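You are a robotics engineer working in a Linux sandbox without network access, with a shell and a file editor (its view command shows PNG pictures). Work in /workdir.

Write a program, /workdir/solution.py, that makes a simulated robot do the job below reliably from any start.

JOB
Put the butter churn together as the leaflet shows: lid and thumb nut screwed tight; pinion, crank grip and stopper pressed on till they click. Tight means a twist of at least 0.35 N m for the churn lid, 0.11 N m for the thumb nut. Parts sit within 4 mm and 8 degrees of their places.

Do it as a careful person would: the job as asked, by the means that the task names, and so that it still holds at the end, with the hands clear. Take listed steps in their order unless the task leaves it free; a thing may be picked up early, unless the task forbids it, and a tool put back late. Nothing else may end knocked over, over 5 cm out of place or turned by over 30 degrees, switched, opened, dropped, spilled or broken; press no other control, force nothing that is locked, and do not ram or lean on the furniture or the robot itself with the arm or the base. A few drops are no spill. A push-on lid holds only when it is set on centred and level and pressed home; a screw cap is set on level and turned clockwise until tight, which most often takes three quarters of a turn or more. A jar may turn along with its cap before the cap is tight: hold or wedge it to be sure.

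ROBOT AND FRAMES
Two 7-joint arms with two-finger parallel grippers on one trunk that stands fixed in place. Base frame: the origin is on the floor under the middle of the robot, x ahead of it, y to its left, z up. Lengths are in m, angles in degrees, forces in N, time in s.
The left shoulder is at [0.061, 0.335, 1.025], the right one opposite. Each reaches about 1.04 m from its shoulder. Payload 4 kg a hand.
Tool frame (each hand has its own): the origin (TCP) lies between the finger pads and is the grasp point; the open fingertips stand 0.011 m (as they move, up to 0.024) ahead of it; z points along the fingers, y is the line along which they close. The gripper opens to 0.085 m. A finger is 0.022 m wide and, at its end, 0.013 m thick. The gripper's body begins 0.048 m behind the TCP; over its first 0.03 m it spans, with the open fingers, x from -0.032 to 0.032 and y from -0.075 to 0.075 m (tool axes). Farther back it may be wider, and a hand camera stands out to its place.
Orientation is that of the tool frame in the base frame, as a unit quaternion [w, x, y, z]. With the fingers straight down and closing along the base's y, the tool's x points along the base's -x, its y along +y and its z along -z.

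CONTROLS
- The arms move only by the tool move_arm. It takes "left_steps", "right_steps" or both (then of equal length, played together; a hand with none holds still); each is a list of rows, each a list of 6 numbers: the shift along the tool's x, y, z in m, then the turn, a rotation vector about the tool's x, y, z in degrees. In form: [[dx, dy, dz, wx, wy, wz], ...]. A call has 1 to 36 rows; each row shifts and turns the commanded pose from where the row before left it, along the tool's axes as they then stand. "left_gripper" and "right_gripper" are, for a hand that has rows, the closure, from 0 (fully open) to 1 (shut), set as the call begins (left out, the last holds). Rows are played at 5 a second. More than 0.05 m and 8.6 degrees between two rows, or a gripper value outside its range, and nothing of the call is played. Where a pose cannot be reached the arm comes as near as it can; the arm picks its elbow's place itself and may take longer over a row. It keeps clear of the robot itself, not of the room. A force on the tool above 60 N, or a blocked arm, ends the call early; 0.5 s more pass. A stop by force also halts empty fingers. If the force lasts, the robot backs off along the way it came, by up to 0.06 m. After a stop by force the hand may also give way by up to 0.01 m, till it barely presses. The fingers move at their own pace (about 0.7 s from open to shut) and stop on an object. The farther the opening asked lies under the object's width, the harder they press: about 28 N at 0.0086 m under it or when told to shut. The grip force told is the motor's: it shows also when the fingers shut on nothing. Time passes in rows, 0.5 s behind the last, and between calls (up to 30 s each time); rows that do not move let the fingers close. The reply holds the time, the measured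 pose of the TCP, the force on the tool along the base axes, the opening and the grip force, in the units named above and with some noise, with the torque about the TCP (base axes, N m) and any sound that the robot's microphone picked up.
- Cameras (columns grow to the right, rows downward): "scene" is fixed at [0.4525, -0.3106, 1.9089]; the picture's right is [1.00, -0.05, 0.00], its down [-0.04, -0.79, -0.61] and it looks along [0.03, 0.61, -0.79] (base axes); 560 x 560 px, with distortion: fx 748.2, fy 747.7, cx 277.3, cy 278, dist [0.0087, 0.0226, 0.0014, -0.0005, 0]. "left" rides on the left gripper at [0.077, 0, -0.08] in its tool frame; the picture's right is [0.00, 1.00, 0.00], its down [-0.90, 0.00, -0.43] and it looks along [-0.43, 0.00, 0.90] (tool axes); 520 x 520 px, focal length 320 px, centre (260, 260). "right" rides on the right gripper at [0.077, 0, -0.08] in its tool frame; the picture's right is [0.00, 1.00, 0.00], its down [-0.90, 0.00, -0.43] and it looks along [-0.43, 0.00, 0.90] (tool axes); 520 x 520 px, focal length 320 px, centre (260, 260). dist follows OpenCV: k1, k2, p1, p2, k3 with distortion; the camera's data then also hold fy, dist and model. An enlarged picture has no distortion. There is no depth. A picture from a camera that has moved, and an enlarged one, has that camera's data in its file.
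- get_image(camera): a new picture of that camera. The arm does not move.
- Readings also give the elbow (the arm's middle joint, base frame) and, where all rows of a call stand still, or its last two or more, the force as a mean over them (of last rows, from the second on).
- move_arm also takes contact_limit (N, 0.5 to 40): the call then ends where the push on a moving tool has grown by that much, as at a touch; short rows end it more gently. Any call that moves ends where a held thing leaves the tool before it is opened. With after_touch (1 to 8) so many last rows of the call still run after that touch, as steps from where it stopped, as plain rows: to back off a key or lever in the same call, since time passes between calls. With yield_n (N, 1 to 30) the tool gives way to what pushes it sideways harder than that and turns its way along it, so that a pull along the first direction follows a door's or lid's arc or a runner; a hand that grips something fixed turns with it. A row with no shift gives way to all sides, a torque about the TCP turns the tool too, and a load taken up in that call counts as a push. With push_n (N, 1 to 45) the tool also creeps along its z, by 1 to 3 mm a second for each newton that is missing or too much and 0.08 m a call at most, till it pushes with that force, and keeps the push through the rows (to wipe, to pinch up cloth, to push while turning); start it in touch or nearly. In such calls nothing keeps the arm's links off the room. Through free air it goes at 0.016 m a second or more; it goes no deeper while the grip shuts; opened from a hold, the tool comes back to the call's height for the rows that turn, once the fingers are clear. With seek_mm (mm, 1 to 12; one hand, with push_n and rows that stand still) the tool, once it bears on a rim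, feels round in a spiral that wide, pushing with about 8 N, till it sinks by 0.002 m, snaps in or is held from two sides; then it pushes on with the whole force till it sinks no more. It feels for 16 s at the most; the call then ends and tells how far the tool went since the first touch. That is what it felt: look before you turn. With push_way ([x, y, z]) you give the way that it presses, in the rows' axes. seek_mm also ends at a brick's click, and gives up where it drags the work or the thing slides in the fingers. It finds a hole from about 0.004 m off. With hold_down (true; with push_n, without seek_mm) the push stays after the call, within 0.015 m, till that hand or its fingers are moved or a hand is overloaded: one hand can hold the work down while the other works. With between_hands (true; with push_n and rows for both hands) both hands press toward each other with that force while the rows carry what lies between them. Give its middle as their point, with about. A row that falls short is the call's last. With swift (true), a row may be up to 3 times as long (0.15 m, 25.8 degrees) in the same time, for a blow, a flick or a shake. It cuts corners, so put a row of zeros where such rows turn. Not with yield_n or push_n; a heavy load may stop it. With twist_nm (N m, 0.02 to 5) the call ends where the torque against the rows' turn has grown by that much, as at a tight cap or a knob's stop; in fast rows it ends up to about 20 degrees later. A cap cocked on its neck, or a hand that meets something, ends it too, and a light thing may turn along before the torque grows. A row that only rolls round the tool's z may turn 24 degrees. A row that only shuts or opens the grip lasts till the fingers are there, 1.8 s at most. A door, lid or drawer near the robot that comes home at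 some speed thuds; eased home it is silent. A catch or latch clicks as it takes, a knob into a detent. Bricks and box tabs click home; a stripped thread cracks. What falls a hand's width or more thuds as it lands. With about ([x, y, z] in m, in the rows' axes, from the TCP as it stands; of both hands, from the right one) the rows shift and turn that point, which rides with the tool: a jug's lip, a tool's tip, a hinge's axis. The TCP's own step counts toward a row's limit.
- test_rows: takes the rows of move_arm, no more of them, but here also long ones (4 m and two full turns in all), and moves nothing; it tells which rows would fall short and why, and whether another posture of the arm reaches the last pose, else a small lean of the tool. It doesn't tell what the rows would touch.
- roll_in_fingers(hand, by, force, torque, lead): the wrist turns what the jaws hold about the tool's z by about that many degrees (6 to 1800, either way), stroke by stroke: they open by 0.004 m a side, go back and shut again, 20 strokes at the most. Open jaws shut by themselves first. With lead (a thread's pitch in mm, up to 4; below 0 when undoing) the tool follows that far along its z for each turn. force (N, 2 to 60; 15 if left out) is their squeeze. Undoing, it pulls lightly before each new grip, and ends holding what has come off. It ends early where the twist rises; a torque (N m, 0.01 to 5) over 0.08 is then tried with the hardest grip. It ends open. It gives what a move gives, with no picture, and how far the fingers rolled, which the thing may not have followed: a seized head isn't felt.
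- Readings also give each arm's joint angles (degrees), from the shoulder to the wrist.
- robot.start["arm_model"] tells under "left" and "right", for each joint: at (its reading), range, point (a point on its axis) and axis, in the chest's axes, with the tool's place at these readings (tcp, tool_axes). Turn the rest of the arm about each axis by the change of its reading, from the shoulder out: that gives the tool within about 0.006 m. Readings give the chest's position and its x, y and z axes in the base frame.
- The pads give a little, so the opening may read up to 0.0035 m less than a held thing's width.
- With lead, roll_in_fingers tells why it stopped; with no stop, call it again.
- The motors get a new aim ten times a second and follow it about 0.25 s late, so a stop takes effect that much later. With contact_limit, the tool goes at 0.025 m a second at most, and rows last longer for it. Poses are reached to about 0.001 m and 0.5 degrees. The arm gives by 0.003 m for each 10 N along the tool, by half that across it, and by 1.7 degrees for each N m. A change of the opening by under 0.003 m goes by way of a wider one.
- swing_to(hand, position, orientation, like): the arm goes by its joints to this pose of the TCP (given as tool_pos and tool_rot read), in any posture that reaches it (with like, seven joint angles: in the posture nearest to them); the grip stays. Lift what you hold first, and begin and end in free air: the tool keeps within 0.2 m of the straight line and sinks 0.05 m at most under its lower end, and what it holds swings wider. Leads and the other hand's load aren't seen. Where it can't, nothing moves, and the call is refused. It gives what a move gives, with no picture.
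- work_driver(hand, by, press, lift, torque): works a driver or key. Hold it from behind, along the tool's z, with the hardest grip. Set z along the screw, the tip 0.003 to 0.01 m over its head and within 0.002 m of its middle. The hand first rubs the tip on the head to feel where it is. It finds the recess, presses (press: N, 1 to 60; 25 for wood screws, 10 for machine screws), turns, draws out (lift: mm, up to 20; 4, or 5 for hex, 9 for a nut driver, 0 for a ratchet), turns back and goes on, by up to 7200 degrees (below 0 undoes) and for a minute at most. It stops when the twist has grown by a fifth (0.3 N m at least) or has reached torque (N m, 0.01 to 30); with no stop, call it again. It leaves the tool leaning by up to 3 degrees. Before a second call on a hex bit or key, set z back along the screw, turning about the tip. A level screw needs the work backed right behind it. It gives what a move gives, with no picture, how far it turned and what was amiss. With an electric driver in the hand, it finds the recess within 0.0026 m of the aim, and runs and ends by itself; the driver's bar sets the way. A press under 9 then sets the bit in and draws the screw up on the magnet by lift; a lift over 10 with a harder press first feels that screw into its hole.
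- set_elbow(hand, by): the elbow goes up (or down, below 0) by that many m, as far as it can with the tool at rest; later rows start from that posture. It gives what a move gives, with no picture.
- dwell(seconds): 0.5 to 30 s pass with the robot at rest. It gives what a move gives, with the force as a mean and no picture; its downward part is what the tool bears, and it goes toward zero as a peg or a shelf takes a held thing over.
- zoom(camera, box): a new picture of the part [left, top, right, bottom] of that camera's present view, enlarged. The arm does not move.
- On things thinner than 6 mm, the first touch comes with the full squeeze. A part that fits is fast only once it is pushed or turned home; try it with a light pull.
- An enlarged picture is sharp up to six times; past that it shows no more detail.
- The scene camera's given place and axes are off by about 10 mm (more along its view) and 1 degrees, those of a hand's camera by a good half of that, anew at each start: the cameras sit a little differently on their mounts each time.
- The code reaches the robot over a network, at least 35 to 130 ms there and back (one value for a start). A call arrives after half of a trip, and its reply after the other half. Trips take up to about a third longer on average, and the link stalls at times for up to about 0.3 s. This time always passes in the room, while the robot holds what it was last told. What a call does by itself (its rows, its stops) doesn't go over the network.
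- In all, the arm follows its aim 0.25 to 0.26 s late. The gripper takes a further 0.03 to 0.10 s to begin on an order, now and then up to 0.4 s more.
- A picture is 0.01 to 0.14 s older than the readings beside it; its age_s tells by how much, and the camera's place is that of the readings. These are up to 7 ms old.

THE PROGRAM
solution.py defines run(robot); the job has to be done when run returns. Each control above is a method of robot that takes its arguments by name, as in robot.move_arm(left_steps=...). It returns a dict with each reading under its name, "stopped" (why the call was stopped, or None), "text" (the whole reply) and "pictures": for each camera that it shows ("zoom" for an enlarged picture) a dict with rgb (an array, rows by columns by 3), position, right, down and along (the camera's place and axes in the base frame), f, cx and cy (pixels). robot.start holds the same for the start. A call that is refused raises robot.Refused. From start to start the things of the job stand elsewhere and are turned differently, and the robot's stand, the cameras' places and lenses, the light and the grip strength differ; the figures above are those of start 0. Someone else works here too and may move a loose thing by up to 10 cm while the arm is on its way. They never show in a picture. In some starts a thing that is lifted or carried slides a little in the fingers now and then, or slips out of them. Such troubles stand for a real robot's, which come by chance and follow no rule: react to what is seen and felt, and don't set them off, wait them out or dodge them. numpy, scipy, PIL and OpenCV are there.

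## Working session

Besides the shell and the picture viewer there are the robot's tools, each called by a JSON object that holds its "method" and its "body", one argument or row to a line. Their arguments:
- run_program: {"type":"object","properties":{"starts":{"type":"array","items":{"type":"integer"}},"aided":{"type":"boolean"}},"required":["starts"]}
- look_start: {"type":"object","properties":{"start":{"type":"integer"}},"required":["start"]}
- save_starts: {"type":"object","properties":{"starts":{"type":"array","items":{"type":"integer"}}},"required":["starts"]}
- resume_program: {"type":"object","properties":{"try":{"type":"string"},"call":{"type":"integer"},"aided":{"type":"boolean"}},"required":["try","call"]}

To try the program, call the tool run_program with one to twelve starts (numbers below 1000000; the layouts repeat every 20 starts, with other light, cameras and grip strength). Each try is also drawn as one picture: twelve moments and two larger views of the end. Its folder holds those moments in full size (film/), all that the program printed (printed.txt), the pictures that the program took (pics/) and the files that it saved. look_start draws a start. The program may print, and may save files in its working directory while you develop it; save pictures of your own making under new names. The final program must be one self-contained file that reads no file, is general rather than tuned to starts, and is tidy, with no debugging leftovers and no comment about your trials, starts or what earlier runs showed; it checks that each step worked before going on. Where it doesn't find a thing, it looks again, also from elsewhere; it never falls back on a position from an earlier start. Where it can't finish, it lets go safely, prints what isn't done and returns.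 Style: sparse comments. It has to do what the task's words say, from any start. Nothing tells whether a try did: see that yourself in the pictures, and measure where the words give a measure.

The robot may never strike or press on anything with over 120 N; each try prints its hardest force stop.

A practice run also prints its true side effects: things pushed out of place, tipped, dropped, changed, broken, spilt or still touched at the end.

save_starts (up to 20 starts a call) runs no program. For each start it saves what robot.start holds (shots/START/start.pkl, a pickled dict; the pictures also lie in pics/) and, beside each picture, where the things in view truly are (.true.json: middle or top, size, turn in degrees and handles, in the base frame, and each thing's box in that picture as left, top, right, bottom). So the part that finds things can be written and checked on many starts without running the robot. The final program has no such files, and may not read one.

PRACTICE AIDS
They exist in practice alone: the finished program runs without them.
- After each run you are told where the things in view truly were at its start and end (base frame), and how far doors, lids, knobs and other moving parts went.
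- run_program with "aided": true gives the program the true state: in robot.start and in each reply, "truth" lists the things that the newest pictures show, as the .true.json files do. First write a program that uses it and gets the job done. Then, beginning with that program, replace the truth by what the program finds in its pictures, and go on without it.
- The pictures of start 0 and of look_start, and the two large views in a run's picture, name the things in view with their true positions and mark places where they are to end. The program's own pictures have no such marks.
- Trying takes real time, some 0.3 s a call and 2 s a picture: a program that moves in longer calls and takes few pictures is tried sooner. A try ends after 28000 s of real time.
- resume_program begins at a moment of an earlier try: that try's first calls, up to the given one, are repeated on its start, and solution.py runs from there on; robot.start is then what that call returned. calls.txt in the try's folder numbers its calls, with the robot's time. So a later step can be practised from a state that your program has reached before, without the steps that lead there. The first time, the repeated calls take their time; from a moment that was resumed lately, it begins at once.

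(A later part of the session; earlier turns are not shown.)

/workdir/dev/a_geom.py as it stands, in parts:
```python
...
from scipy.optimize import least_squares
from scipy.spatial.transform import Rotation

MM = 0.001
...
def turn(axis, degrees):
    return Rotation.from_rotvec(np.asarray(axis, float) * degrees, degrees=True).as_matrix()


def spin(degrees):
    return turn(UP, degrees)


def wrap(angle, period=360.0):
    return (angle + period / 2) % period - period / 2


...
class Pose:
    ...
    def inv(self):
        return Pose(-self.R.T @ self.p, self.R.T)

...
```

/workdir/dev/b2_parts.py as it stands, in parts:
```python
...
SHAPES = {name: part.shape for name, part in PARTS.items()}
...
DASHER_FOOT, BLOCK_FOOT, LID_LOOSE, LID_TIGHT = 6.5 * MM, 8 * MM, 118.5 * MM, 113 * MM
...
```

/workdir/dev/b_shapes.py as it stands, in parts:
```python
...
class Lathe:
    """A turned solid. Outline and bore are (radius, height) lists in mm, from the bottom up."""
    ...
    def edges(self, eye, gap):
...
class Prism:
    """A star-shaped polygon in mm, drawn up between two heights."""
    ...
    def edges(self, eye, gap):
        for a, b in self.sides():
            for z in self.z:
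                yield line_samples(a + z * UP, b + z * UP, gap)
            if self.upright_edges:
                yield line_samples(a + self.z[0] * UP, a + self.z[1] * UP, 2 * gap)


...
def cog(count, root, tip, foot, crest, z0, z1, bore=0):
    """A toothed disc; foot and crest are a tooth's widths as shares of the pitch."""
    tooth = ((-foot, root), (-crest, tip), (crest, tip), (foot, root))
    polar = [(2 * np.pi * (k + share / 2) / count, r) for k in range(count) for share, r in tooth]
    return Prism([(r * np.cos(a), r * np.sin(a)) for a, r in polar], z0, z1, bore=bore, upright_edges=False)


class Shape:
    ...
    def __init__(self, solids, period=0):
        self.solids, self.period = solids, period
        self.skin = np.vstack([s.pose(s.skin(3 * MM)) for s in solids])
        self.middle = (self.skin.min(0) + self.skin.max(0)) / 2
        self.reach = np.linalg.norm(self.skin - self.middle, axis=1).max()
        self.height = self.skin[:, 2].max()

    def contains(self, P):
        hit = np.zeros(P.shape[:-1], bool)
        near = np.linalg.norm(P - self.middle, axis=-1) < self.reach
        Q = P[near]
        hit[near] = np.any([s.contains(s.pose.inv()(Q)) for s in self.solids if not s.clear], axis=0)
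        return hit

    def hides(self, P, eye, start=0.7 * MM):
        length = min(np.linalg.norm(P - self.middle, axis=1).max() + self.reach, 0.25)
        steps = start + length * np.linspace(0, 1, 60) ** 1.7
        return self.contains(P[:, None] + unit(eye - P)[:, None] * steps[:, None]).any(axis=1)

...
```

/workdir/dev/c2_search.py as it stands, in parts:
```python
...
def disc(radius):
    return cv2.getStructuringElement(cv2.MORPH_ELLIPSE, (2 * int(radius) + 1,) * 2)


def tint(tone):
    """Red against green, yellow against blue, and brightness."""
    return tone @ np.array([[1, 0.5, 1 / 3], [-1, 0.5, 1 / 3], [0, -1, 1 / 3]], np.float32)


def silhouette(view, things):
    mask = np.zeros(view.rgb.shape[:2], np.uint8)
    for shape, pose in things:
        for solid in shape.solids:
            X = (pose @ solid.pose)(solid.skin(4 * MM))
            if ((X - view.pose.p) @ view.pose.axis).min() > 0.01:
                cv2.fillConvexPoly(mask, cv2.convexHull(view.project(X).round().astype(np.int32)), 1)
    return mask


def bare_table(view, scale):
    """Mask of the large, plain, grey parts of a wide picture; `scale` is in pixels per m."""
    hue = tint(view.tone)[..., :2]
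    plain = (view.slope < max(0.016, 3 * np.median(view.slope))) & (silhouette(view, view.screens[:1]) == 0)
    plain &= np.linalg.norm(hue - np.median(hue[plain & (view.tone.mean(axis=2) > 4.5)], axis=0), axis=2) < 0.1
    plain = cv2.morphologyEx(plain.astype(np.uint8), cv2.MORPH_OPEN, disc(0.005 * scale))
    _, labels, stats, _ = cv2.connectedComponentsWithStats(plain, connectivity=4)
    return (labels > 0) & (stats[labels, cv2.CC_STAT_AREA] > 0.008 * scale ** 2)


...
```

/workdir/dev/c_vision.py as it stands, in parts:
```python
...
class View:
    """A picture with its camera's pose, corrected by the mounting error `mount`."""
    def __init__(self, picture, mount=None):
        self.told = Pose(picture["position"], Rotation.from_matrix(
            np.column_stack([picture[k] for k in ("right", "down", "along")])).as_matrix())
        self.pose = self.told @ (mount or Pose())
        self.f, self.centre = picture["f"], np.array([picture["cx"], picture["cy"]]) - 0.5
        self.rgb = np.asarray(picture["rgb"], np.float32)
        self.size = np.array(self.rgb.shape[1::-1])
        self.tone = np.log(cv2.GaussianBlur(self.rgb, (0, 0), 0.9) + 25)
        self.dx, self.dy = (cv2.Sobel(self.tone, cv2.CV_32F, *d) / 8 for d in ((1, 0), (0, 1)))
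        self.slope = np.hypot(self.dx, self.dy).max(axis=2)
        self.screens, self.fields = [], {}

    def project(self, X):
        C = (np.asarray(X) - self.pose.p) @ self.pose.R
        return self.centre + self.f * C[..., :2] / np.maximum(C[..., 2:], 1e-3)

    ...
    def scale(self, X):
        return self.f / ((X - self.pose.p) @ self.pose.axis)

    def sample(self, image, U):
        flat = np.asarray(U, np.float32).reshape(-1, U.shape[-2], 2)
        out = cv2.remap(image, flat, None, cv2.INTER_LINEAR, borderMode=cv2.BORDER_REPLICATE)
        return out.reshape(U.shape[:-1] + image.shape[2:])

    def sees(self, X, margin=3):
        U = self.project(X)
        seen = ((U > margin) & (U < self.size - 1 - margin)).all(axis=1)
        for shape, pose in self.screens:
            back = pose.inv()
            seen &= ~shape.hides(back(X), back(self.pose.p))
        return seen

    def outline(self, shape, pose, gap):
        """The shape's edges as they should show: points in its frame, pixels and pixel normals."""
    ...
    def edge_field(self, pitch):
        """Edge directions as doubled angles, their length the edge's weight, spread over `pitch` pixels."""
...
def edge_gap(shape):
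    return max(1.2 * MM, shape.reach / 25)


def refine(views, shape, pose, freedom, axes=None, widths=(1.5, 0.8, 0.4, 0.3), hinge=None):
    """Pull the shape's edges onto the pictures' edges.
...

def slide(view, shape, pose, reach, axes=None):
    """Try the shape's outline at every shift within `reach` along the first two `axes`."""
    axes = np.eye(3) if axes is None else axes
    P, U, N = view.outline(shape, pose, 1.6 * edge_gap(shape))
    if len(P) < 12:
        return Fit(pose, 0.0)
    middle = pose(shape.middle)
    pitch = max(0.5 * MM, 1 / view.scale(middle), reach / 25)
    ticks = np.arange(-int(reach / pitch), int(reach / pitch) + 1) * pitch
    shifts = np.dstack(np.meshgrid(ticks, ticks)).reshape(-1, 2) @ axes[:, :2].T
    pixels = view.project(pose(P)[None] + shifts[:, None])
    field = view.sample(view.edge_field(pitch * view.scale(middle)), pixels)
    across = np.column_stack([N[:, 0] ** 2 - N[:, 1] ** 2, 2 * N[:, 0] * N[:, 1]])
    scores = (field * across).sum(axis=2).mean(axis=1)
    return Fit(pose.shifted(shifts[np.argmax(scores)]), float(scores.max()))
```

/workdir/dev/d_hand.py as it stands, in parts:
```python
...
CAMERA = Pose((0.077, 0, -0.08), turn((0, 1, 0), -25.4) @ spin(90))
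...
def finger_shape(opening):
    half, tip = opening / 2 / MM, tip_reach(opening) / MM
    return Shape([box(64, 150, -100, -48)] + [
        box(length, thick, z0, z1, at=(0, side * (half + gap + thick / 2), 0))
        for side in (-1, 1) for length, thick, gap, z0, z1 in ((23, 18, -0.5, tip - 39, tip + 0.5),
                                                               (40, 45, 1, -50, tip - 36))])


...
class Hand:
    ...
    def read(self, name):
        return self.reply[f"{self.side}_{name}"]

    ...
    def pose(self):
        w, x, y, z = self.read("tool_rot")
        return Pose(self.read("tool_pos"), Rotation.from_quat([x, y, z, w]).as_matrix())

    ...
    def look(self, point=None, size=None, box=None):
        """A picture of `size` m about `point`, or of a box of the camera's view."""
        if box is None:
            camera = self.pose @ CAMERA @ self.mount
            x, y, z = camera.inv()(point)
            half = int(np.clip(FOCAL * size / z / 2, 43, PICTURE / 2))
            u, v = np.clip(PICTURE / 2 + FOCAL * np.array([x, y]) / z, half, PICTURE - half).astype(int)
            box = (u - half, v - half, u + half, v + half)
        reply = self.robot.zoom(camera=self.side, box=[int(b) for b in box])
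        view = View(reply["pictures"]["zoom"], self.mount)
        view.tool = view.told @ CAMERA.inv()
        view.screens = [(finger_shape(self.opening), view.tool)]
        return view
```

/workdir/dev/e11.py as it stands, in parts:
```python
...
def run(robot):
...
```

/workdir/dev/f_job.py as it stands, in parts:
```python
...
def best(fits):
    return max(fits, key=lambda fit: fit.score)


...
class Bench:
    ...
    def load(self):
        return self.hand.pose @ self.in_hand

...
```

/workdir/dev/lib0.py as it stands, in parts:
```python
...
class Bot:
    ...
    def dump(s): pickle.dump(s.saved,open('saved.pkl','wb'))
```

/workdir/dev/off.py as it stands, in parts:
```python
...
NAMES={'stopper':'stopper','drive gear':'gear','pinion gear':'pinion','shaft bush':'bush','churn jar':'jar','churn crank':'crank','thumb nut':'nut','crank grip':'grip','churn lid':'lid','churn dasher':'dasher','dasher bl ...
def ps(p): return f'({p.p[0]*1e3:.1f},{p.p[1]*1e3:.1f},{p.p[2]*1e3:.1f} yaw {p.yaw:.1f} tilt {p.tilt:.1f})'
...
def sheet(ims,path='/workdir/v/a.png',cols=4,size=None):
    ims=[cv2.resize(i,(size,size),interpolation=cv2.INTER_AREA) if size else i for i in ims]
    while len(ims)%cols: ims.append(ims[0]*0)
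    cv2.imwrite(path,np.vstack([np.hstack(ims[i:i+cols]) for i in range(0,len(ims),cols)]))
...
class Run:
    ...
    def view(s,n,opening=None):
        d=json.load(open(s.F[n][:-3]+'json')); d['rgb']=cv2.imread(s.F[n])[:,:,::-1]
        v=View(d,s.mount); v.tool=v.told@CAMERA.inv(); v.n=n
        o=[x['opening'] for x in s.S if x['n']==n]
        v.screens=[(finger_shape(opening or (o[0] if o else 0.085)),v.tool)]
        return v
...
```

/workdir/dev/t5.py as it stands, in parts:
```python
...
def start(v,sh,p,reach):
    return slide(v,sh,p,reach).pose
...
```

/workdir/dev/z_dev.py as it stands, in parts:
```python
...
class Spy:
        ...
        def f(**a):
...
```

```bash
cd /workdir
python3 - <<'E'
def sub(f,a,b):
    s=open(f).read(); assert s.count(a)>=1,(f,a); open(f,'w').write(s.replace(a,b,1))
sub('dev/c_vision.py','''def slide(view, shape, pose, reach, axes=None):''','''def slide(view, shape, pose, reach, axes=None, blur=0.5 * MM):''')
sub('dev/c_vision.py','''view.outline(shape, pose, 1.6 * edge_gap(shape))''','''view.outline(shape, pose, 1.6 * max(edge_gap(shape), 1.5 * blur))''')
sub('dev/c_vision.py','''pitch = max(0.5 * MM, 1 / view.scale(middle), reach / 25)''','''pitch = max(blur, 1 / view.scale(middle), reach / 25)''')
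open('dev/c2_search.py','a').write('''def rests(name):
    """The ways in which a thing may lie, other than upright."""
    tilts = {"bush": (65, 90, 180), "gear": (130, 180), "grip": (84, 180), "dasher": (), "crank": (), "lid": (),
             "jar": ()}.get(name, (90, 180))
    more = {"dasher": [turn((0, 1, 0), 102), turn((0, 1, 0), 78) @ spin(45)],
            "crank": [turn((1, 0, 0), 90), turn((1, 0, 0), -90)]}.get(name, [])
    return [turn((0, 1, 0), tilt) for tilt in tilts] + more


def resting(name, R, point, table):
    """The thing with its middle over `point`, turned by R and standing on the table or in its block."""
    shape, lift = SHAPES[name], BLOCK_FOOT if name == "dasher" and R[2, 2] > 0.99 else 0
    middle = R @ shape.middle * (name != "jar")
    return Pose((*(point - middle)[:2], table + lift - (shape.skin @ R[2]).min()), R)


def identify(view, name, point, table, fallen):
    """The best fit of a thing that rests near `point`."""
    shape = SHAPES[name]
    blur = max(MM, shape.reach / 30)
    step = np.degrees(3 * blur / shape.reach)
    starts = []
    for R in [np.eye(3)] + (rests(name) if fallen else []):
        period = shape.period if abs(R[2, 2]) > 0.99 else 360
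        for yaw in np.linspace(0, period, max(int(period / step), 4 if period else 1), endpoint=False):
            starts.append(slide(view, shape, resting(name, spin(yaw) @ R, point, table),
                                0.004 + 0.6 * shape.reach, blur=blur))
    starts.sort(key=lambda start: -start.score)
    widths = np.array([2, 1.2, 0.8, 0.5, 0.35]) * np.linspace(blur / MM, 1, 5)
    return best(refine([view], shape, start.pose, (4, 4, 2, 1, 1, 8), widths=widths) for start in starts[:4])


def colour_of(view, name, pose):
    """The thing's tint against what lies round it."""
    inside = silhouette(view, [(SHAPES[name], pose)])
    around = cv2.dilate(inside, disc(0.015 * view.scale(pose.p))) > inside
    return np.median(tint(view.tone[inside > 0]), axis=0) - np.median(tint(view.tone[around]), axis=0)


''')
E
cat >> dev/off.py <<'E'
def data(tag):
    d=glob.glob('/workdir/runs/'+tag+'*')[0]; D=pickle.load(open(d+'/data.pkl','rb'))
    mount=Pose(*json.load(open(d+'/state_cal.json'))['mount'])
    return D,mount
def dview(p,mount=None):
    v=View({**p,'rgb':cv2.imdecode(p['rgb'],1)},mount); v.tool=v.told@CAMERA.inv(); v.screens=[(finger_shape(0.085),v.tool)]; return v
E
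cat > dev/t9.py <<'E'
exec(open('/workdir/dev/off.py').read())
cv2.setNumThreads(1)
E_=dict(bush=17,nut=17,grip=17,pinion=15,stopper=15,crank=15,gear=29,dasher=34,lid=50,jar=66)
phase=sys.argv[1]; out=[]
for tag in sys.argv[2:]:
    D,mount=data('021_start'+tag)
    T={NAMES[k]:t for k,t in [p for p in D if p['tag'].startswith(phase)][-1]['truth'].items() if k in NAMES}
    for i,p in enumerate(D):
        if p['tag']!=phase+' zoom' or p['k'] not in((0,1,2,3) if phase=='first' else (0,2)): continue
        v=dview(p,None if phase=='first' else mount)
        d,true=min((np.linalg.norm(np.array(t['centre'][:2])-p['point'][:2])-0.5*max(t['size'][:2]),n) for n,t in T.items() if n!='block' and t['centre'][2]>.7)
        true=true if d<0.008 else '-'
        for n,e in E_.items():
            if not (0.55 if phase=='first' else 0.4)*e<p['r']*1e3<1.5*e: continue
            if phase!='first' and n in('lid','jar','dasher') and true!=n: continue
            t=time.time(); f=identify(v,n,p['point'],0.74,phase!='first'); t=time.time()-t
            err=np.linalg.norm(f.pose(SHAPES[n].middle)[:2]-T[n]['centre'][:2])
            out.append(dict(tag=tag,i=i,k=p['k'],true=true,name=n,score=f.score,err=err,tilt=f.pose.tilt,ttilt=T[n]['tilt'],dyaw=wrap(f.pose.yaw-T[n]['yaw']),col=colour_of(v,n,f.pose) if f.score>0 else np.zeros(3),t=t,r=p['r'],pose=(f.pose.p,f.pose.R),n=len(f.matches[0][1]) if f.matches else 0))
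pickle.dump(out,open(f'/workdir/v/id_{phase}_{sys.argv[2]}.pkl','wb'))
E
export OMP_NUM_THREADS=1; time (python3 dev/t9.py first 7 9 13 & python3 dev/t9.py first 8 11 15; wait)
```

```text
Still running in the background as job /tmp/bash_jobs.1000/29563b90176f (pid 3540).
```

```bash
cd /workdir; cat /tmp/bash_jobs.1000/29563b90176f/stderr | tail -5; cat > dev/t10.py <<'E'
import pickle,glob,sys,numpy as np
np.set_printoptions(precision=2,suppress=True,linewidth=200)
O=[o for f in glob.glob(f'/workdir/v/id_{sys.argv[1]}_*.pkl') for o in pickle.load(open(f,'rb'))]
for n in ['jar','lid','dasher','gear','crank','bush','nut','grip','pinion','stopper']:
    A=[o for o in O if o['name']==n]
    if not A: continue
    ok=lambda o: o['err']<0.015 and (abs(o['tilt']-o['ttilt'])<10) and (n not in('lid','jar','crank') or o['ttilt']>0 or abs(o['dyaw'])<8)
    G=[o for o in A if ok(o)]; B=sorted([o for o in A if not ok(o)],key=lambda o:-o['score'])
    miss=[o for o in A if o['true']==n and not ok(o)]
    C=np.array([o['col'] for o in G if o['score']>.45] or [np.zeros(3)])
    print(f"{n}: t={np.mean([o['t'] for o in A]):.1f}s good n={len(G)} score q0/10/50/100",np.percentile([o['score'] for o in G] or [0],[0,10,50,100]),'missed',len(miss),'col',C.min(0),C.max(0))
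    print('     false:',*[f"{o['true']}:{o['score']:.2f}(n{o['n']},e{o['err']*1e3:.0f},t{o['tilt']:.0f}/{o['ttilt']},{o['tag']}.{o['i']})" for o in B[:5]])
E
python3 dev/t10.py first
```

```text
real	17m53.530s
user	32m56.770s
sys	1m0.358s
jar: t=3.2s good n=21 score q0/10/50/100 [0.39 0.53 0.62 0.71] missed 2 col [-0.05 -0.   -0.21] [-0.02  0.03  0.04]
     false: -:0.64(n38,e330,t0/0,11.15) jar:0.60(n361,e51,t1/0,11.46) jar:0.50(n379,e35,t0/0,7.1) -:0.45(n39,e201,t0/0,11.29) -:0.39(n42,e185,t0/0,11.45)
lid: t=5.0s good n=18 score q0/10/50/100 [0.52 0.63 0.66 0.73] missed 1 col [-0.4  -0.68 -0.47] [-0.12 -0.36 -0.13]
     false: lid:0.65(n75,e10,t0/0,9.50) -:0.64(n47,e896,t0/0,7.32) -:0.45(n109,e895,t1/0,7.42) -:0.42(n167,e345,t0/0,11.15) -:0.41(n150,e335,t0/0,9.17)
dasher: t=1.1s good n=15 score q0/10/50/100 [0.21 0.46 0.66 0.71] missed 1 col [ 0.16  0.27 -0.46] [0.19 0.34 0.03]
     false: -:0.81(n12,e826,t0/0,15.33) -:0.58(n26,e851,t0/0,7.42) -:0.49(n16,e303,t0/0,13.5) lid:0.48(n26,e328,t0/0,11.48) -:0.44(n16,e785,t0/0,13.39)
gear: t=1.0s good n=14 score q0/10/50/100 [0.62 0.67 0.8  0.88] missed 0 col [ 0.32  0.19 -0.63] [ 0.99  0.59 -0.03]
     false: lid:0.36(n183,e471,t0/0,7.36) dasher:0.36(n346,e138,t1/0,11.34) dasher:0.34(n352,e215,t0/0,7.4) -:0.34(n156,e688,t0/0,7.32) dasher:0.34(n351,e130,t0/0,11.50)
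crank: t=3.1s good n=35 score q0/10/50/100 [0.47 0.49 0.64 0.74] missed 4 col [-0.09 -0.12  0.02] [0.08 0.11 0.5 ]
     false: -:0.71(n29,e532,t0/0,11.6) crank:0.62(n209,e4,t1/0,13.23) crank:0.62(n209,e4,t1/0,13.21) dasher:0.58(n16,e311,t0/0,13.44) crank:0.49(n265,e6,t1/0,11.21)
bush: t=0.1s good n=19 score q0/10/50/100 [0.68 0.71 0.79 0.93] missed 0 col [-0.01 -0.02  0.19] [0.04 0.06 0.4 ]
     false: grip:0.63(n155,e455,t0/0,13.37) -:0.61(n160,e483,t1/0,8.23) grip:0.60(n161,e465,t0/0,13.25) grip:0.59(n153,e487,t0/0,9.35) grip:0.56(n159,e539,t0/0,15.37)
nut: t=0.4s good n=23 score q0/10/50/100 [0.24 0.35 0.79 0.89] missed 0 col [ 0.01  0.   -0.95] [ 0.06  0.05 -0.47]
     false: -:0.66(n13,e684,t0/0,8.13) bush:0.54(n95,e427,t0/0,15.7) bush:0.51(n102,e378,t0/0,9.8) bush:0.51(n105,e271,t0/0,11.9) dasher:0.51(n32,e456,t0/0,9.41)
grip: t=0.1s good n=12 score q0/10/50/100 [0.46 0.55 0.61 0.66] missed 0 col [ 0.25  0.31 -0.88] [ 0.3   0.4  -0.67]
     false: nut:0.74(n14,e119,t0/0,15.55) bush:0.69(n133,e529,t0/0,15.7) bush:0.66(n170,e369,t1/0,7.16) dasher:0.63(n13,e536,t0/0,13.44) bush:0.60(n183,e460,t1/0,8.6)
pinion: t=0.4s good n=12 score q0/10/50/100 [0.54 0.56 0.63 0.77] missed 0 col [ 0.    0.05 -0.6 ] [0.25 0.88 0.26]
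     false: nut:0.76(n15,e364,t0/0,15.55) -:0.54(n15,e368,t0/0,11.40) -:0.51(n14,e327,t0/0,8.13) dasher:0.50(n42,e172,t0/0,13.44) stopper:0.46(n173,e292,t0/0,9.9)
stopper: t=0.1s good n=11 score q0/10/50/100 [0.45 0.47 0.53 0.78] missed 0 col [ 0.12  0.66 -0.27] [0.24 1.01 0.06]
     false: nut:0.84(n13,e533,t0/0,15.55) pinion:0.58(n124,e64,t0/0,11.8) crank:0.56(n154,e464,t0/0,15.20) pinion:0.53(n154,e218,t1/0,15.9) pinion:0.51(n126,e140,t1/0,13.12)
```

```bash
cd /workdir; cat > dev/t11.py <<'E'
exec(open('/workdir/dev/off.py').read())
import cProfile,pstats
D,mount=data('021_start13'); 
O=pickle.load(open('/workdir/v/id_first_7.pkl','rb'))
L=[[o for o in O if o['tag']=='13' and o['true']==n and o['name']==n][0] for n in ('lid','crank','jar','nut')]
def f():
    for o in L:
        p=D[o['i']]; v=dview(p); t=time.time(); r=identify(v,o['name'],p['point'],.74,o['name']=='nut'); print(o['name'],round(time.time()-t,2),ps(r.pose),round(r.score,2))
cProfile.run('f()','/tmp/p'); pstats.Stats('/tmp/p').sort_stats('tottime').print_stats(12)
E
OMP_NUM_THREADS=1 python3 dev/t11.py | cut -c1-150 | grep -v "^$"
```

```text
lid 4.55 (676.5,379.7,740.3 yaw -36.1 tilt 0.5) 0.71
crank 2.55 (425.2,387.9,739.8 yaw -50.2 tilt 0.2) 0.66
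jar 2.83 (556.1,485.0,737.6 yaw -31.5 tilt 0.4) 0.71
nut 1.24 (601.1,226.5,739.3 yaw 21.8 tilt 0.5) 0.87
Mon Dec 21 11:49:54 2026    /tmp/p
         758358 function calls (754018 primitive calls) in 11.347 seconds
   Ordered by: internal time
   List reduced from 224 to 12 due to restriction <12>
   ncalls  tottime  percall  cumtime  percall filename:lineno(function)
     1400    3.515    0.003    3.515    0.003 c_vision:18(project)
    17526    1.889    0.000    1.889    0.000 {method 'reduce' of 'numpy.ufunc' objects}
      230    1.569    0.007    9.713    0.042 c_vision:139(slide)
      470    0.666    0.001    0.666    0.001 {remap}
      620    0.370    0.001    1.868    0.003 b_shapes:117(hides)
    20018    0.343    0.000    0.348    0.000 a_geom:45(__call__)
      620    0.305    0.000    1.406    0.002 b_shapes:110(contains)
    10700    0.204    0.000    0.618    0.000 b_shapes:3(line_samples)
      556    0.189    0.000    0.327    0.001 b_shapes:18(contains)
     1778    0.170    0.000    0.175    0.000 b_shapes:64(contains)
    48877    0.155    0.000    0.155    0.000 {built-in method numpy.asarray}
```

```bash
cd /workdir; python3 - <<'E'
def sub(f,a,b):
    s=open(f).read(); assert s.count(a)>=1,(f,a); open(f,'w').write(s.replace(a,b,1))
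sub('dev/c_vision.py','''    pixels = view.project(pose(P)[None] + shifts[:, None])
    field = view.sample(view.edge_field(pitch * view.scale(middle)), pixels)
    across = np.column_stack([N[:, 0] ** 2 - N[:, 1] ** 2, 2 * N[:, 0] * N[:, 1]])
    scores = (field * across).sum(axis=2).mean(axis=1)
''','''    x, y, z = np.float32(view.pose.inv()(pose(P)).T)[:, None] + np.float32(shifts @ view.pose.R).T[..., None]
    u, v = (w / z * np.float32(view.f) + np.float32(c) for w, c in zip((x, y), view.centre))
    field = cv2.remap(view.edge_field(pitch * view.scale(middle)), u, v, cv2.INTER_LINEAR)
    across = np.column_stack([N[:, 0] ** 2 - N[:, 1] ** 2, 2 * N[:, 0] * N[:, 1]])
    scores = field.reshape(len(shifts), -1) @ np.float32(across).ravel() / len(P)
''')
sub('dev/b_shapes.py','''        near = np.linalg.norm(P - self.middle, axis=-1) < self.reach
''','''        near = np.einsum("...i,...i", P - self.middle, P - self.middle) < self.reach ** 2
''')
# silhouette moves to the View; screens use it as a first test
s=open('dev/c2_search.py').read()
a=s.index('def silhouette'); b=s.index('def bare_table')
s=s[:a]+s[b:]
import re
s=re.sub(r'silhouette\(view, ',r'view.silhouette(',s)
s=s.replace('''def colour_of(view, name, pose):
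    """The thing's tint against what lies round it."""
    inside = view.silhouette([(SHAPES[name], pose)])
    around = cv2.dilate(inside, disc(0.015 * view.scale(pose.p))) > inside
    return np.median(tint(view.tone[inside > 0]), axis=0) - np.median(tint(view.tone[around]), axis=0)
''','''def colour_of(view, name, pose):
    """The thing's tint against what lies round it."""
    inside = view.silhouette([(SHAPES[name], pose)])
    around = cv2.dilate(inside, disc(0.015 * view.scale(pose.p))) > inside
    return np.median(tint(view.tone[inside > 0]), axis=0) - np.median(tint(view.tone[around]), axis=0)


def explained(view, shape, pose):
    """The share of the picture's edges on and next to the thing that its shape accounts for."""
    scale = view.scale(pose(shape.middle))
    drawn = np.ones(view.slope.shape, np.uint8)
    drawn[tuple(view.outline(shape, pose, 1.5 / scale)[1].round().astype(int).T[::-1])] = 0
    off = cv2.distanceTransform(drawn, cv2.DIST_L2, 5) / (2 + 0.4 * MM * scale)
    near = cv2.dilate(view.silhouette([(shape, pose)]), disc(0.004 * scale))
    weight = near * np.clip(view.slope - 0.012, 0, 0.06)
    return float((weight * np.exp(-0.5 * off ** 2)).sum() / (weight.sum() + 1e-6))


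def in_sight(view, shape, pose):
    """The share of the thing's edges that nothing else hides."""
    P, _ = shape.edges(pose.inv()(view.pose.p), 2 * edge_gap(shape))
    return float(view.sees(pose(P)).mean())
''')
open('dev/c2_search.py','w').write(s)
sub('dev/c_vision.py','''    def sees(self, X, margin=3):
        U = self.project(X)
        seen = ((U > margin) & (U < self.size - 1 - margin)).all(axis=1)
        for shape, pose in self.screens:
            back = pose.inv()
            seen &= ~shape.hides(back(X), back(self.pose.p))
        return seen
''','''    def silhouette(self, things):
        mask = np.zeros(self.slope.shape, np.uint8)
        for shape, pose in things:
            for solid, skin in zip(shape.solids, shape.skins):
                X = pose(skin)
                X = X[(X - self.pose.p) @ self.pose.axis > 0.004]
                if len(X):
                    cv2.fillConvexPoly(mask, cv2.convexHull(self.project(X).round().astype(np.int32)), 1)
        return mask

    def screen(self, things):
        """Note what may hide other things: first the fingers."""
        self.screens = things
        self.shade = [self.silhouette([thing]) > 0 for thing in things]

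    def sees(self, X, margin=3):
        U = self.project(X)
        seen = ((U > margin) & (U < self.size - 1 - margin)).all(axis=1)
        u, v = np.clip(U, 0, self.size - 1).astype(int).T
        for (shape, pose), shade in zip(self.screens, self.shade):
            doubt, back = seen & shade[v, u], pose.inv()
            if doubt.any():
                seen[doubt] = ~shape.hides(back(X[doubt]), back(self.pose.p))
        return seen
''')
sub('dev/c_vision.py','for solid, skin in zip(shape.solids, shape.skins):','for skin in shape.skins:')
sub('dev/c_vision.py','self.screens, self.fields = [], {}','self.screens, self.shade, self.fields = [], [], {}')
sub('dev/b_shapes.py','''        self.skin = np.vstack([s.pose(s.skin(3 * MM)) for s in solids])
''','''        self.skins = [s.pose(s.skin(3 * MM)) for s in solids]
        self.skin = np.vstack(self.skins)
''')
sub('dev/d_hand.py','view.screens = [(finger_shape(self.opening), view.tool)]','view.screen([(finger_shape(self.opening), view.tool)])')
s=open('dev/off.py').read()
s=s.replace('v.screens=[(finger_shape(opening or (o[0] if o else 0.085)),v.tool)]','v.screen([(finger_shape(opening or (o[0] if o else 0.085)),v.tool)])').replace('v.screens=[(finger_shape(0.085),v.tool)]','v.screen([(finger_shape(0.085),v.tool)])')
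open('dev/off.py','w').write(s)
# side silhouettes for toothed discs
sub('dev/b_shapes.py','''    return Prism([(r * np.cos(a), r * np.sin(a)) for a, r in polar], z0, z1, bore=bore, upright_edges=False)''','''    return [Prism([(r * np.cos(a), r * np.sin(a)) for a, r in polar], z0, z1, bore=bore, upright_edges=False),
            Lathe([(tip - 0.1, z0), (tip - 0.1, z1)], clear=True, smooth=True)]''')
s=open('dev/b2_parts.py').read(); s=s.replace('  cog(','  *cog('); open('dev/b2_parts.py','w').write(s)
s=open('dev/t9.py').read()
s=s.replace("for n,e in E_.items():","for n,e in E_.items():\n            if n in('lid','jar','dasher','crank','gear') and true!=n and (i%4 or phase!='first'): continue")
s=s.replace("t=t,r=","ex=explained(v,SHAPES[n],f.pose),vis=in_sight(v,SHAPES[n],f.pose),t=t,r=")
open('dev/t9.py','w').write(s)
E
export OMP_NUM_THREADS=1; python3 dev/t11.py | cut -c1-150 | head -5;  time (python3 dev/t9.py first 7 9 13 14 & python3 dev/t9.py first 8 11 15 16; wait)
```

```text
lid 2.84 (676.5,379.7,740.3 yaw -36.1 tilt 0.5) 0.71
crank 1.76 (425.2,387.9,739.8 yaw -50.2 tilt 0.2) 0.66
jar 1.78 (556.1,485.0,737.6 yaw -31.5 tilt 0.4) 0.71
nut 1.36 (601.3,226.3,739.0 yaw 21.8 tilt 0.5) 0.86
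Mon Dec 21 11:50:42 2026    /tmp/p
real	6m58.805s
user	13m34.571s
sys	0m1.678s
```

```bash
cd /workdir; cat > dev/t10.py <<'E'
import pickle,glob,sys,numpy as np
np.set_printoptions(precision=2,suppress=True,linewidth=200)
O=[o for f in glob.glob(f'/workdir/v/id_{sys.argv[1]}_*.pkl') for o in pickle.load(open(f,'rb'))]
O=[o for o in O if o['vis']>0.7]
for n in ['jar','lid','dasher','gear','crank','bush','nut','grip','pinion','stopper']:
    A=[o for o in O if o['name']==n]
    if not A: continue
    for o in A: o['q']=np.sqrt(o['score']*o['ex'])
    ok=lambda o: o['err']<(0.015 if o['ttilt']<5 else .03) and (abs(o['tilt']-o['ttilt'])<10) and (n not in('lid','jar','crank') or o['ttilt']>0 or abs(o['dyaw'])<8)
    G=[o for o in A if ok(o)]; B=sorted([o for o in A if not ok(o)],key=lambda o:-o['q'])
    miss=[o for o in A if o['true']==n and not ok(o)]
    C=np.array([o['col'] for o in G if o['score']>.45] or [np.zeros(3)])
    pc=lambda k: np.percentile([o[k] for o in G] or [0],[0,10,50])
    print(f"{n}: t={np.mean([o['t'] for o in A]):.1f}s n={len(G)} s",pc('score'),'ex',pc('ex'),'q',pc('q'),'missed',len(miss),'col',C.min(0),C.max(0))
    print('     false:',*[f"{o['true']}:{o['score']:.2f}/{o['ex']:.2f}(e{o['err']*1e3:.0f},t{o['tilt']:.0f}/{o['ttilt']},y{o['dyaw']:.0f},{o['tag']}.{o['i']})" for o in B[:4]])
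E
python3 dev/t10.py first
```

```text
jar: t=1.6s n=27 s [0.39 0.55 0.62] ex [0.48 0.57 0.6 ] q [0.43 0.56 0.62] missed 3 col [-0.06 -0.   -0.21] [-0.02  0.03  0.07]
     false: jar:0.68/0.66(e21,t1/0,y66,16.18) jar:0.60/0.63(e51,t1/0,y178,11.46) jar:0.50/0.58(e35,t0/0,y-89,7.1) -:0.23/0.43(e336,t1/0,y87,8.44)
lid: t=2.5s n=18 s [0.52 0.63 0.66] ex [0.61 0.69 0.74] q [0.59 0.66 0.7 ] missed 0 col [-0.31 -0.6  -0.47] [-0.12 -0.36 -0.13]
     false: jar:0.33/0.52(e168,t1/0,y57,11.28) jar:0.30/0.54(e171,t0/0,y165,11.16) jar:0.31/0.51(e193,t0/0,y-106,9.28) jar:0.28/0.57(e162,t0/0,y-155,8.16)
dasher: t=0.8s n=17 s [0.52 0.58 0.65] ex [0.65 0.67 0.7 ] q [0.59 0.63 0.68] missed 0 col [ 0.16  0.26 -0.51] [0.19 0.34 0.03]
     false: -:0.22/0.59(e239,t0/0,y-9,11.4) -:0.20/0.55(e262,t0/0,y-26,9.52) -:0.19/0.55(e270,t0/0,y28,13.56) gear:0.20/0.49(e57,t0/0,y-11,15.4)
gear: t=0.7s n=16 s [0.61 0.69 0.81] ex [0.72 0.77 0.83] q [0.7  0.74 0.81] missed 0 col [ 0.32  0.19 -0.54] [ 0.88  0.53 -0.03]
     false: dasher:0.37/0.46(e133,t0/0,y-18,16.32) dasher:0.35/0.45(e215,t0/0,y-44,7.4) crank:0.21/0.59(e324,t1/0,y-42,15.12) crank:0.23/0.52(e403,t1/0,y-14,8.20)
crank: t=1.5s n=44 s [0.47 0.5  0.64] ex [0.67 0.73 0.79] q [0.56 0.62 0.71] missed 4 col [-0.09 -0.12  0.02] [0.08 0.11 0.5 ]
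     false: crank:0.62/0.76(e4,t1/0,y180,13.21) crank:0.62/0.75(e4,t1/0,y180,13.23) crank:0.49/0.75(e6,t1/0,y180,11.21) crank:0.44/0.73(e6,t1/0,y-180,11.20)
bush: t=0.1s n=24 s [0.68 0.71 0.82] ex [0.65 0.66 0.69] q [0.68 0.71 0.76] missed 0 col [-0.03 -0.09  0.16] [0.04 0.06 0.42]
     false: grip:0.63/0.66(e455,t0/0,y-52,13.37) grip:0.63/0.65(e463,t0/0,y-39,14.19) grip:0.60/0.66(e465,t0/0,y-52,13.25) -:0.61/0.64(e483,t1/0,y-15,8.23)
nut: t=0.4s n=27 s [0.21 0.47 0.8 ] ex [0.29 0.54 0.64] q [0.28 0.51 0.73] missed 0 col [ 0.02  0.   -0.77] [ 0.06  0.06 -0.43]
     false: grip:0.55/0.58(e202,t0/0,y-80,7.21) bush:0.55/0.55(e190,t0/0,y-57,7.16) -:0.54/0.56(e216,t0/0,y-26,8.23) grip:0.57/0.52(e197,t0/0,y-56,7.27)
grip: t=0.1s n=16 s [0.46 0.54 0.61] ex [0.67 0.71 0.73] q [0.55 0.62 0.66] missed 0 col [ 0.25  0.31 -0.88] [ 0.29  0.4  -0.59]
     false: bush:0.66/0.60(e369,t1/0,y-76,7.16) bush:0.69/0.55(e529,t0/0,y-27,15.7) bush:0.60/0.61(e460,t1/0,y-41,8.6) nut:0.42/0.85(e224,t1/0,y-18,14.16)
pinion: t=0.3s n=17 s [0.51 0.54 0.62] ex [0.72 0.74 0.78] q [0.62 0.63 0.69] missed 0 col [ 0.01  0.05 -0.59] [0.25 0.88 0.24]
     false: stopper:0.45/0.72(e247,t0/0,y-7,14.6) stopper:0.43/0.73(e134,t0/0,y-31,13.10) stopper:0.46/0.68(e297,t0/0,y-20,9.55) stopper:0.41/0.70(e71,t1/0,y-44,11.58)
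stopper: t=0.0s n=14 s [0.45 0.47 0.53] ex [0.65 0.67 0.7 ] q [0.55 0.58 0.62] missed 0 col [ 0.12  0.66 -0.27] [0.24 1.01 0.06]
     false: pinion:0.58/0.69(e64,t0/0,y-41,11.8) pinion:0.56/0.70(e227,t0/0,y-50,14.9) pinion:0.51/0.73(e140,t1/0,y-62,13.12) pinion:0.53/0.69(e218,t1/0,y-81,15.9)
```

```bash
cd /workdir; cat > dev/t12.py <<'E'
exec(open('/workdir/dev/off.py').read())
O=[o for f in glob.glob(f'/workdir/v/id_{sys.argv[1]}_*.pkl') for o in pickle.load(open(f,'rb'))]
ims=[];DD={}
for a in sys.argv[2:]:
    tag,i,n=a.split('.'); o=[o for o in O if o['tag']==tag and o['i']==int(i) and o['name']==n][0]
    if tag not in DD: DD[tag]=data('021_start'+tag)
    v=dview(DD[tag][0][int(i)],None if sys.argv[1]=='first' else DD[tag][1]); P=Pose(*o['pose'])
    c=v.project(P(SHAPES[n].middle)); h=1.5*SHAPES[n].reach*v.scale(P.p); k=360/(2*h)
    M=np.float32([[k,0,180-k*c[0]],[0,k,180-k*c[1]]]); im=cv2.warpAffine(v.rgb[:,:,::-1].astype('uint8'),M,(360,360),flags=cv2.INTER_CUBIC)
    for u in v.outline(SHAPES[n],P,edge_gap(SHAPES[n])*1.5)[1]: cv2.circle(im,tuple((M@[*u,1]).round().astype(int).tolist()),1,(0,255,0),-1)
    cv2.putText(im,f"{a} {o['score']:.2f}",(5,20),0,.6,(0,0,255),2); ims.append(im)
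sheet(ims,cols=4)
E
python3 - <<'E'
import pickle,glob
O=[o for f in glob.glob(f'/workdir/v/id_first_*.pkl') for o in pickle.load(open(f,'rb'))]
print([(o['tag'],o['i'],round(o['score'],2)) for o in O if o['name']=='nut'==o['true'] and o['score']<.5 and o['vis']>.7])
E
python3 dev/t12.py first 11.8.stopper 11.8.pinion 14.6.stopper 14.6.pinion 16.18.jar 11.46.jar 13.21.crank 13.37.grip
```

```text
[('11', 12, 0.26)]
```

View /workdir/v/a.png

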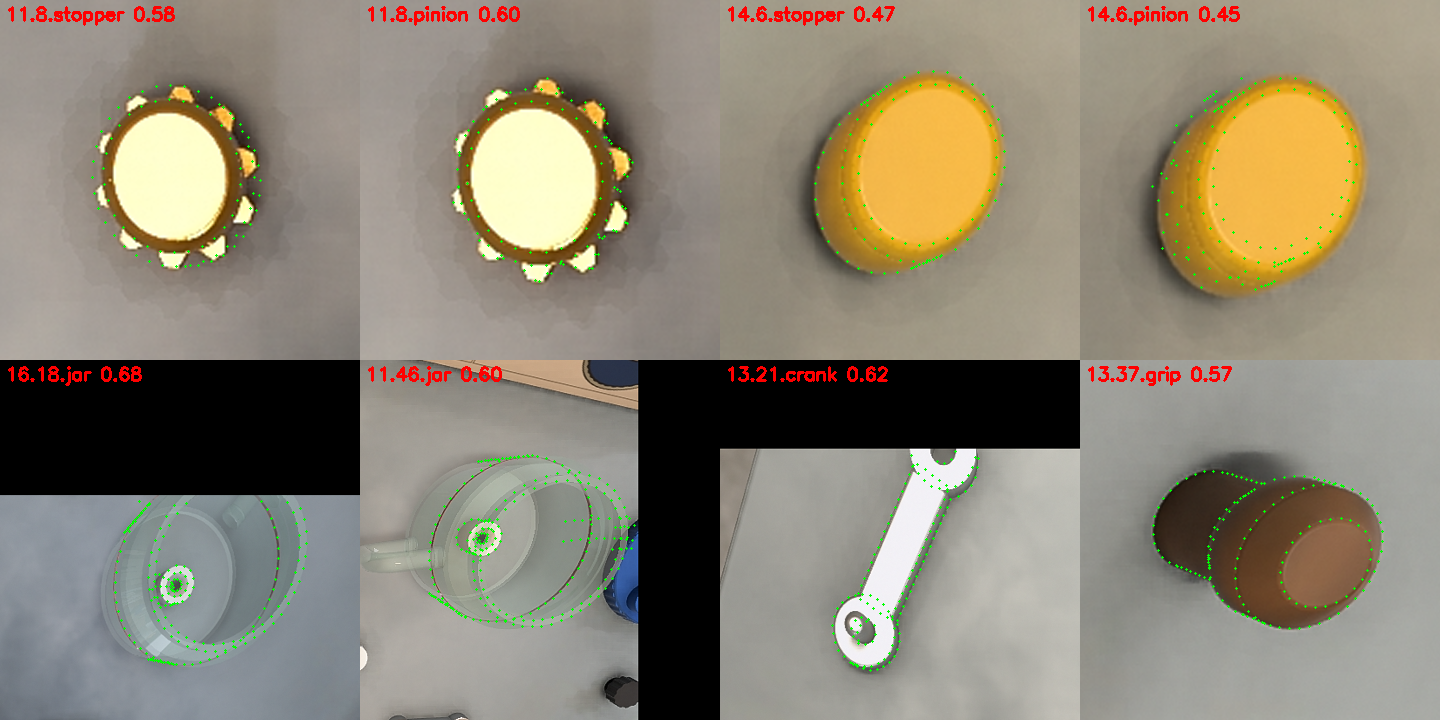

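```bash
cd /workdir; python3 - <<'E'
s=open('dev/c2_search.py').read()
a=s.index('def explained'); b=s.index('def in_sight')
s=s[:a]+'''def explained(view, shape, pose):
    """The share of the picture's edges on and next to the thing that its shape accounts for."""
    scale = view.scale(pose(shape.middle))
    near = cv2.dilate(view.silhouette([(shape, pose)]), disc(0.004 * scale))
    v, u = np.nonzero(near & cv2.Canny(np.int16(1e4 * view.dx), np.int16(1e4 * view.dy), 150, 250, L2gradient=True))
    U = view.outline(shape, pose, 1 / scale)[1]
    if len(U) == 0 or len(u) == 0:
        return 0.0
    off = cKDTree(U).query(np.column_stack([u, v]))[0] / (0.8 + 0.2 * MM * scale)
    return float(np.average(np.exp(-0.5 * off ** 2), weights=np.minimum(view.slope[v, u], 0.1)))


'''+s[b:]
open('dev/c2_search.py','w').write(s)
s=open('dev/a_geom.py').read().replace('from scipy.spatial.transform','from scipy.spatial import cKDTree\nfrom scipy.spatial.transform'); open('dev/a_geom.py','w').write(s)
E
cat > dev/t13.py <<'E'
exec(open('/workdir/dev/off.py').read())
for f in glob.glob(f'/workdir/v/id_{sys.argv[1]}_*.pkl'):
    O=pickle.load(open(f,'rb')); DD={}; last=None
    for o in O:
        if o['score']<.35: o['ex']=0; continue
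        if o['tag'] not in DD: DD={o['tag']:data('021_start'+o['tag'])}
        if last!=(o['tag'],o['i']): v=dview(DD[o['tag']][0][o['i']],None if sys.argv[1]=='first' else DD[o['tag']][1]); last=(o['tag'],o['i'])
        o['ex']=explained(v,SHAPES[o['name']],Pose(*o['pose']))
    pickle.dump(O,open(f,'wb'))
E
time python3 dev/t13.py first; sed -i "s/o\['vis'\]>0.7/o['vis']>0.9/" dev/t10.py; python3 dev/t10.py first
```

```text
jar: t=1.6s n=24 s [0.39 0.54 0.62] ex [0.24 0.37 0.41] q [0.3  0.45 0.5 ] missed 2 col [-0.06 -0.   -0.21] [-0.03  0.03  0.07]
     false: jar:0.60/0.44(e51,t1/0,y178,11.46) jar:0.50/0.33(e35,t0/0,y-89,7.1) lid:0.15/0.00(e207,t0/0,y-129,9.20) dasher:0.12/0.00(e184,t0/0,y-8,9.48)
lid: t=2.5s n=18 s [0.52 0.63 0.66] ex [0.46 0.51 0.57] q [0.52 0.56 0.62] missed 0 col [-0.31 -0.6  -0.47] [-0.12 -0.36 -0.13]
     false: dasher:0.24/0.00(e411,t0/0,y50,7.4) gear:0.12/0.00(e488,t0/0,y59,7.40) -:0.22/0.00(e521,t0/0,y-18,9.4) jar:0.31/0.00(e193,t0/0,y-106,9.28)
dasher: t=0.8s n=16 s [0.52 0.58 0.66] ex [0.46 0.49 0.54] q [0.49 0.54 0.6 ] missed 0 col [ 0.16  0.26 -0.51] [0.19 0.34 0.03]
     false: bush:0.08/0.00(e293,t0/0,y32,7.28) -:0.20/0.00(e262,t0/0,y-26,9.52) gear:0.13/0.00(e153,t0/0,y9,8.4) gear:0.20/0.00(e57,t0/0,y-11,15.4)
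gear: t=0.7s n=16 s [0.61 0.69 0.81] ex [0.62 0.66 0.77] q [0.63 0.68 0.78] missed 0 col [ 0.32  0.19 -0.54] [ 0.88  0.53 -0.03]
     false: dasher:0.35/0.00(e215,t0/0,y-44,7.4) bush:0.14/0.00(e270,t0/0,y-43,7.8) bush:0.14/0.00(e279,t0/0,y-48,7.16) grip:0.20/0.00(e642,t0/0,y-38,7.20)
crank: t=1.5s n=41 s [0.47 0.49 0.64] ex [0.44 0.55 0.65] q [0.46 0.52 0.63] missed 2 col [-0.09 -0.12  0.02] [0.08 0.11 0.5 ]
     false: crank:0.49/0.55(e6,t1/0,y180,11.21) crank:0.44/0.52(e6,t1/0,y-180,11.20) bush:0.15/0.00(e137,t0/0,y-160,7.8) -:0.15/0.00(e46,t0/0,y-97,7.12)
bush: t=0.1s n=24 s [0.68 0.71 0.82] ex [0.62 0.64 0.7 ] q [0.65 0.68 0.77] missed 0 col [-0.03 -0.09  0.16] [0.04 0.06 0.42]
     false: grip:0.63/0.54(e455,t0/0,y-52,13.37) grip:0.60/0.53(e465,t0/0,y-52,13.25) grip:0.63/0.50(e463,t0/0,y-39,14.19) grip:0.56/0.54(e539,t0/0,y-47,15.37)
nut: t=0.4s n=26 s [0.21 0.45 0.81] ex [0.   0.27 0.6 ] q [0.   0.28 0.7 ] missed 0 col [ 0.02  0.   -0.76] [ 0.06  0.06 -0.43]
     false: bush:0.54/0.46(e427,t0/0,y-28,15.7) -:0.54/0.45(e216,t0/0,y-26,8.23) grip:0.55/0.44(e202,t0/0,y-80,7.21) bush:0.55/0.40(e190,t0/0,y-57,7.16)
grip: t=0.1s n=16 s [0.46 0.54 0.61] ex [0.46 0.57 0.64] q [0.46 0.56 0.63] missed 0 col [ 0.25  0.31 -0.88] [ 0.29  0.4  -0.59]
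     false: bush:0.69/0.57(e529,t0/0,y-27,15.7) bush:0.66/0.55(e369,t1/0,y-76,7.16) bush:0.60/0.56(e460,t1/0,y-41,8.6) bush:0.62/0.53(e469,t1/0,y-18,14.5)
pinion: t=0.4s n=17 s [0.51 0.54 0.62] ex [0.48 0.49 0.63] q [0.5  0.52 0.62] missed 0 col [ 0.01  0.05 -0.59] [0.25 0.88 0.24]
     false: stopper:0.43/0.56(e134,t0/0,y-31,13.10) stopper:0.45/0.54(e247,t0/0,y-7,14.6) stopper:0.46/0.48(e297,t0/0,y-20,9.55) stopper:0.46/0.48(e260,t0/0,y-31,7.46)
stopper: t=0.0s n=14 s [0.45 0.47 0.53] ex [0.44 0.49 0.56] q [0.46 0.48 0.55] missed 0 col [ 0.12  0.66 -0.27] [0.24 1.01 0.06]
     false: pinion:0.58/0.49(e64,t0/0,y-41,11.8) pinion:0.56/0.49(e227,t0/0,y-50,14.9) pinion:0.51/0.52(e140,t1/0,y-62,13.12) pinion:0.53/0.48(e218,t1/0,y-81,15.9)
real	0m34.154s
user	0m42.285s
sys	0m0.711s
```

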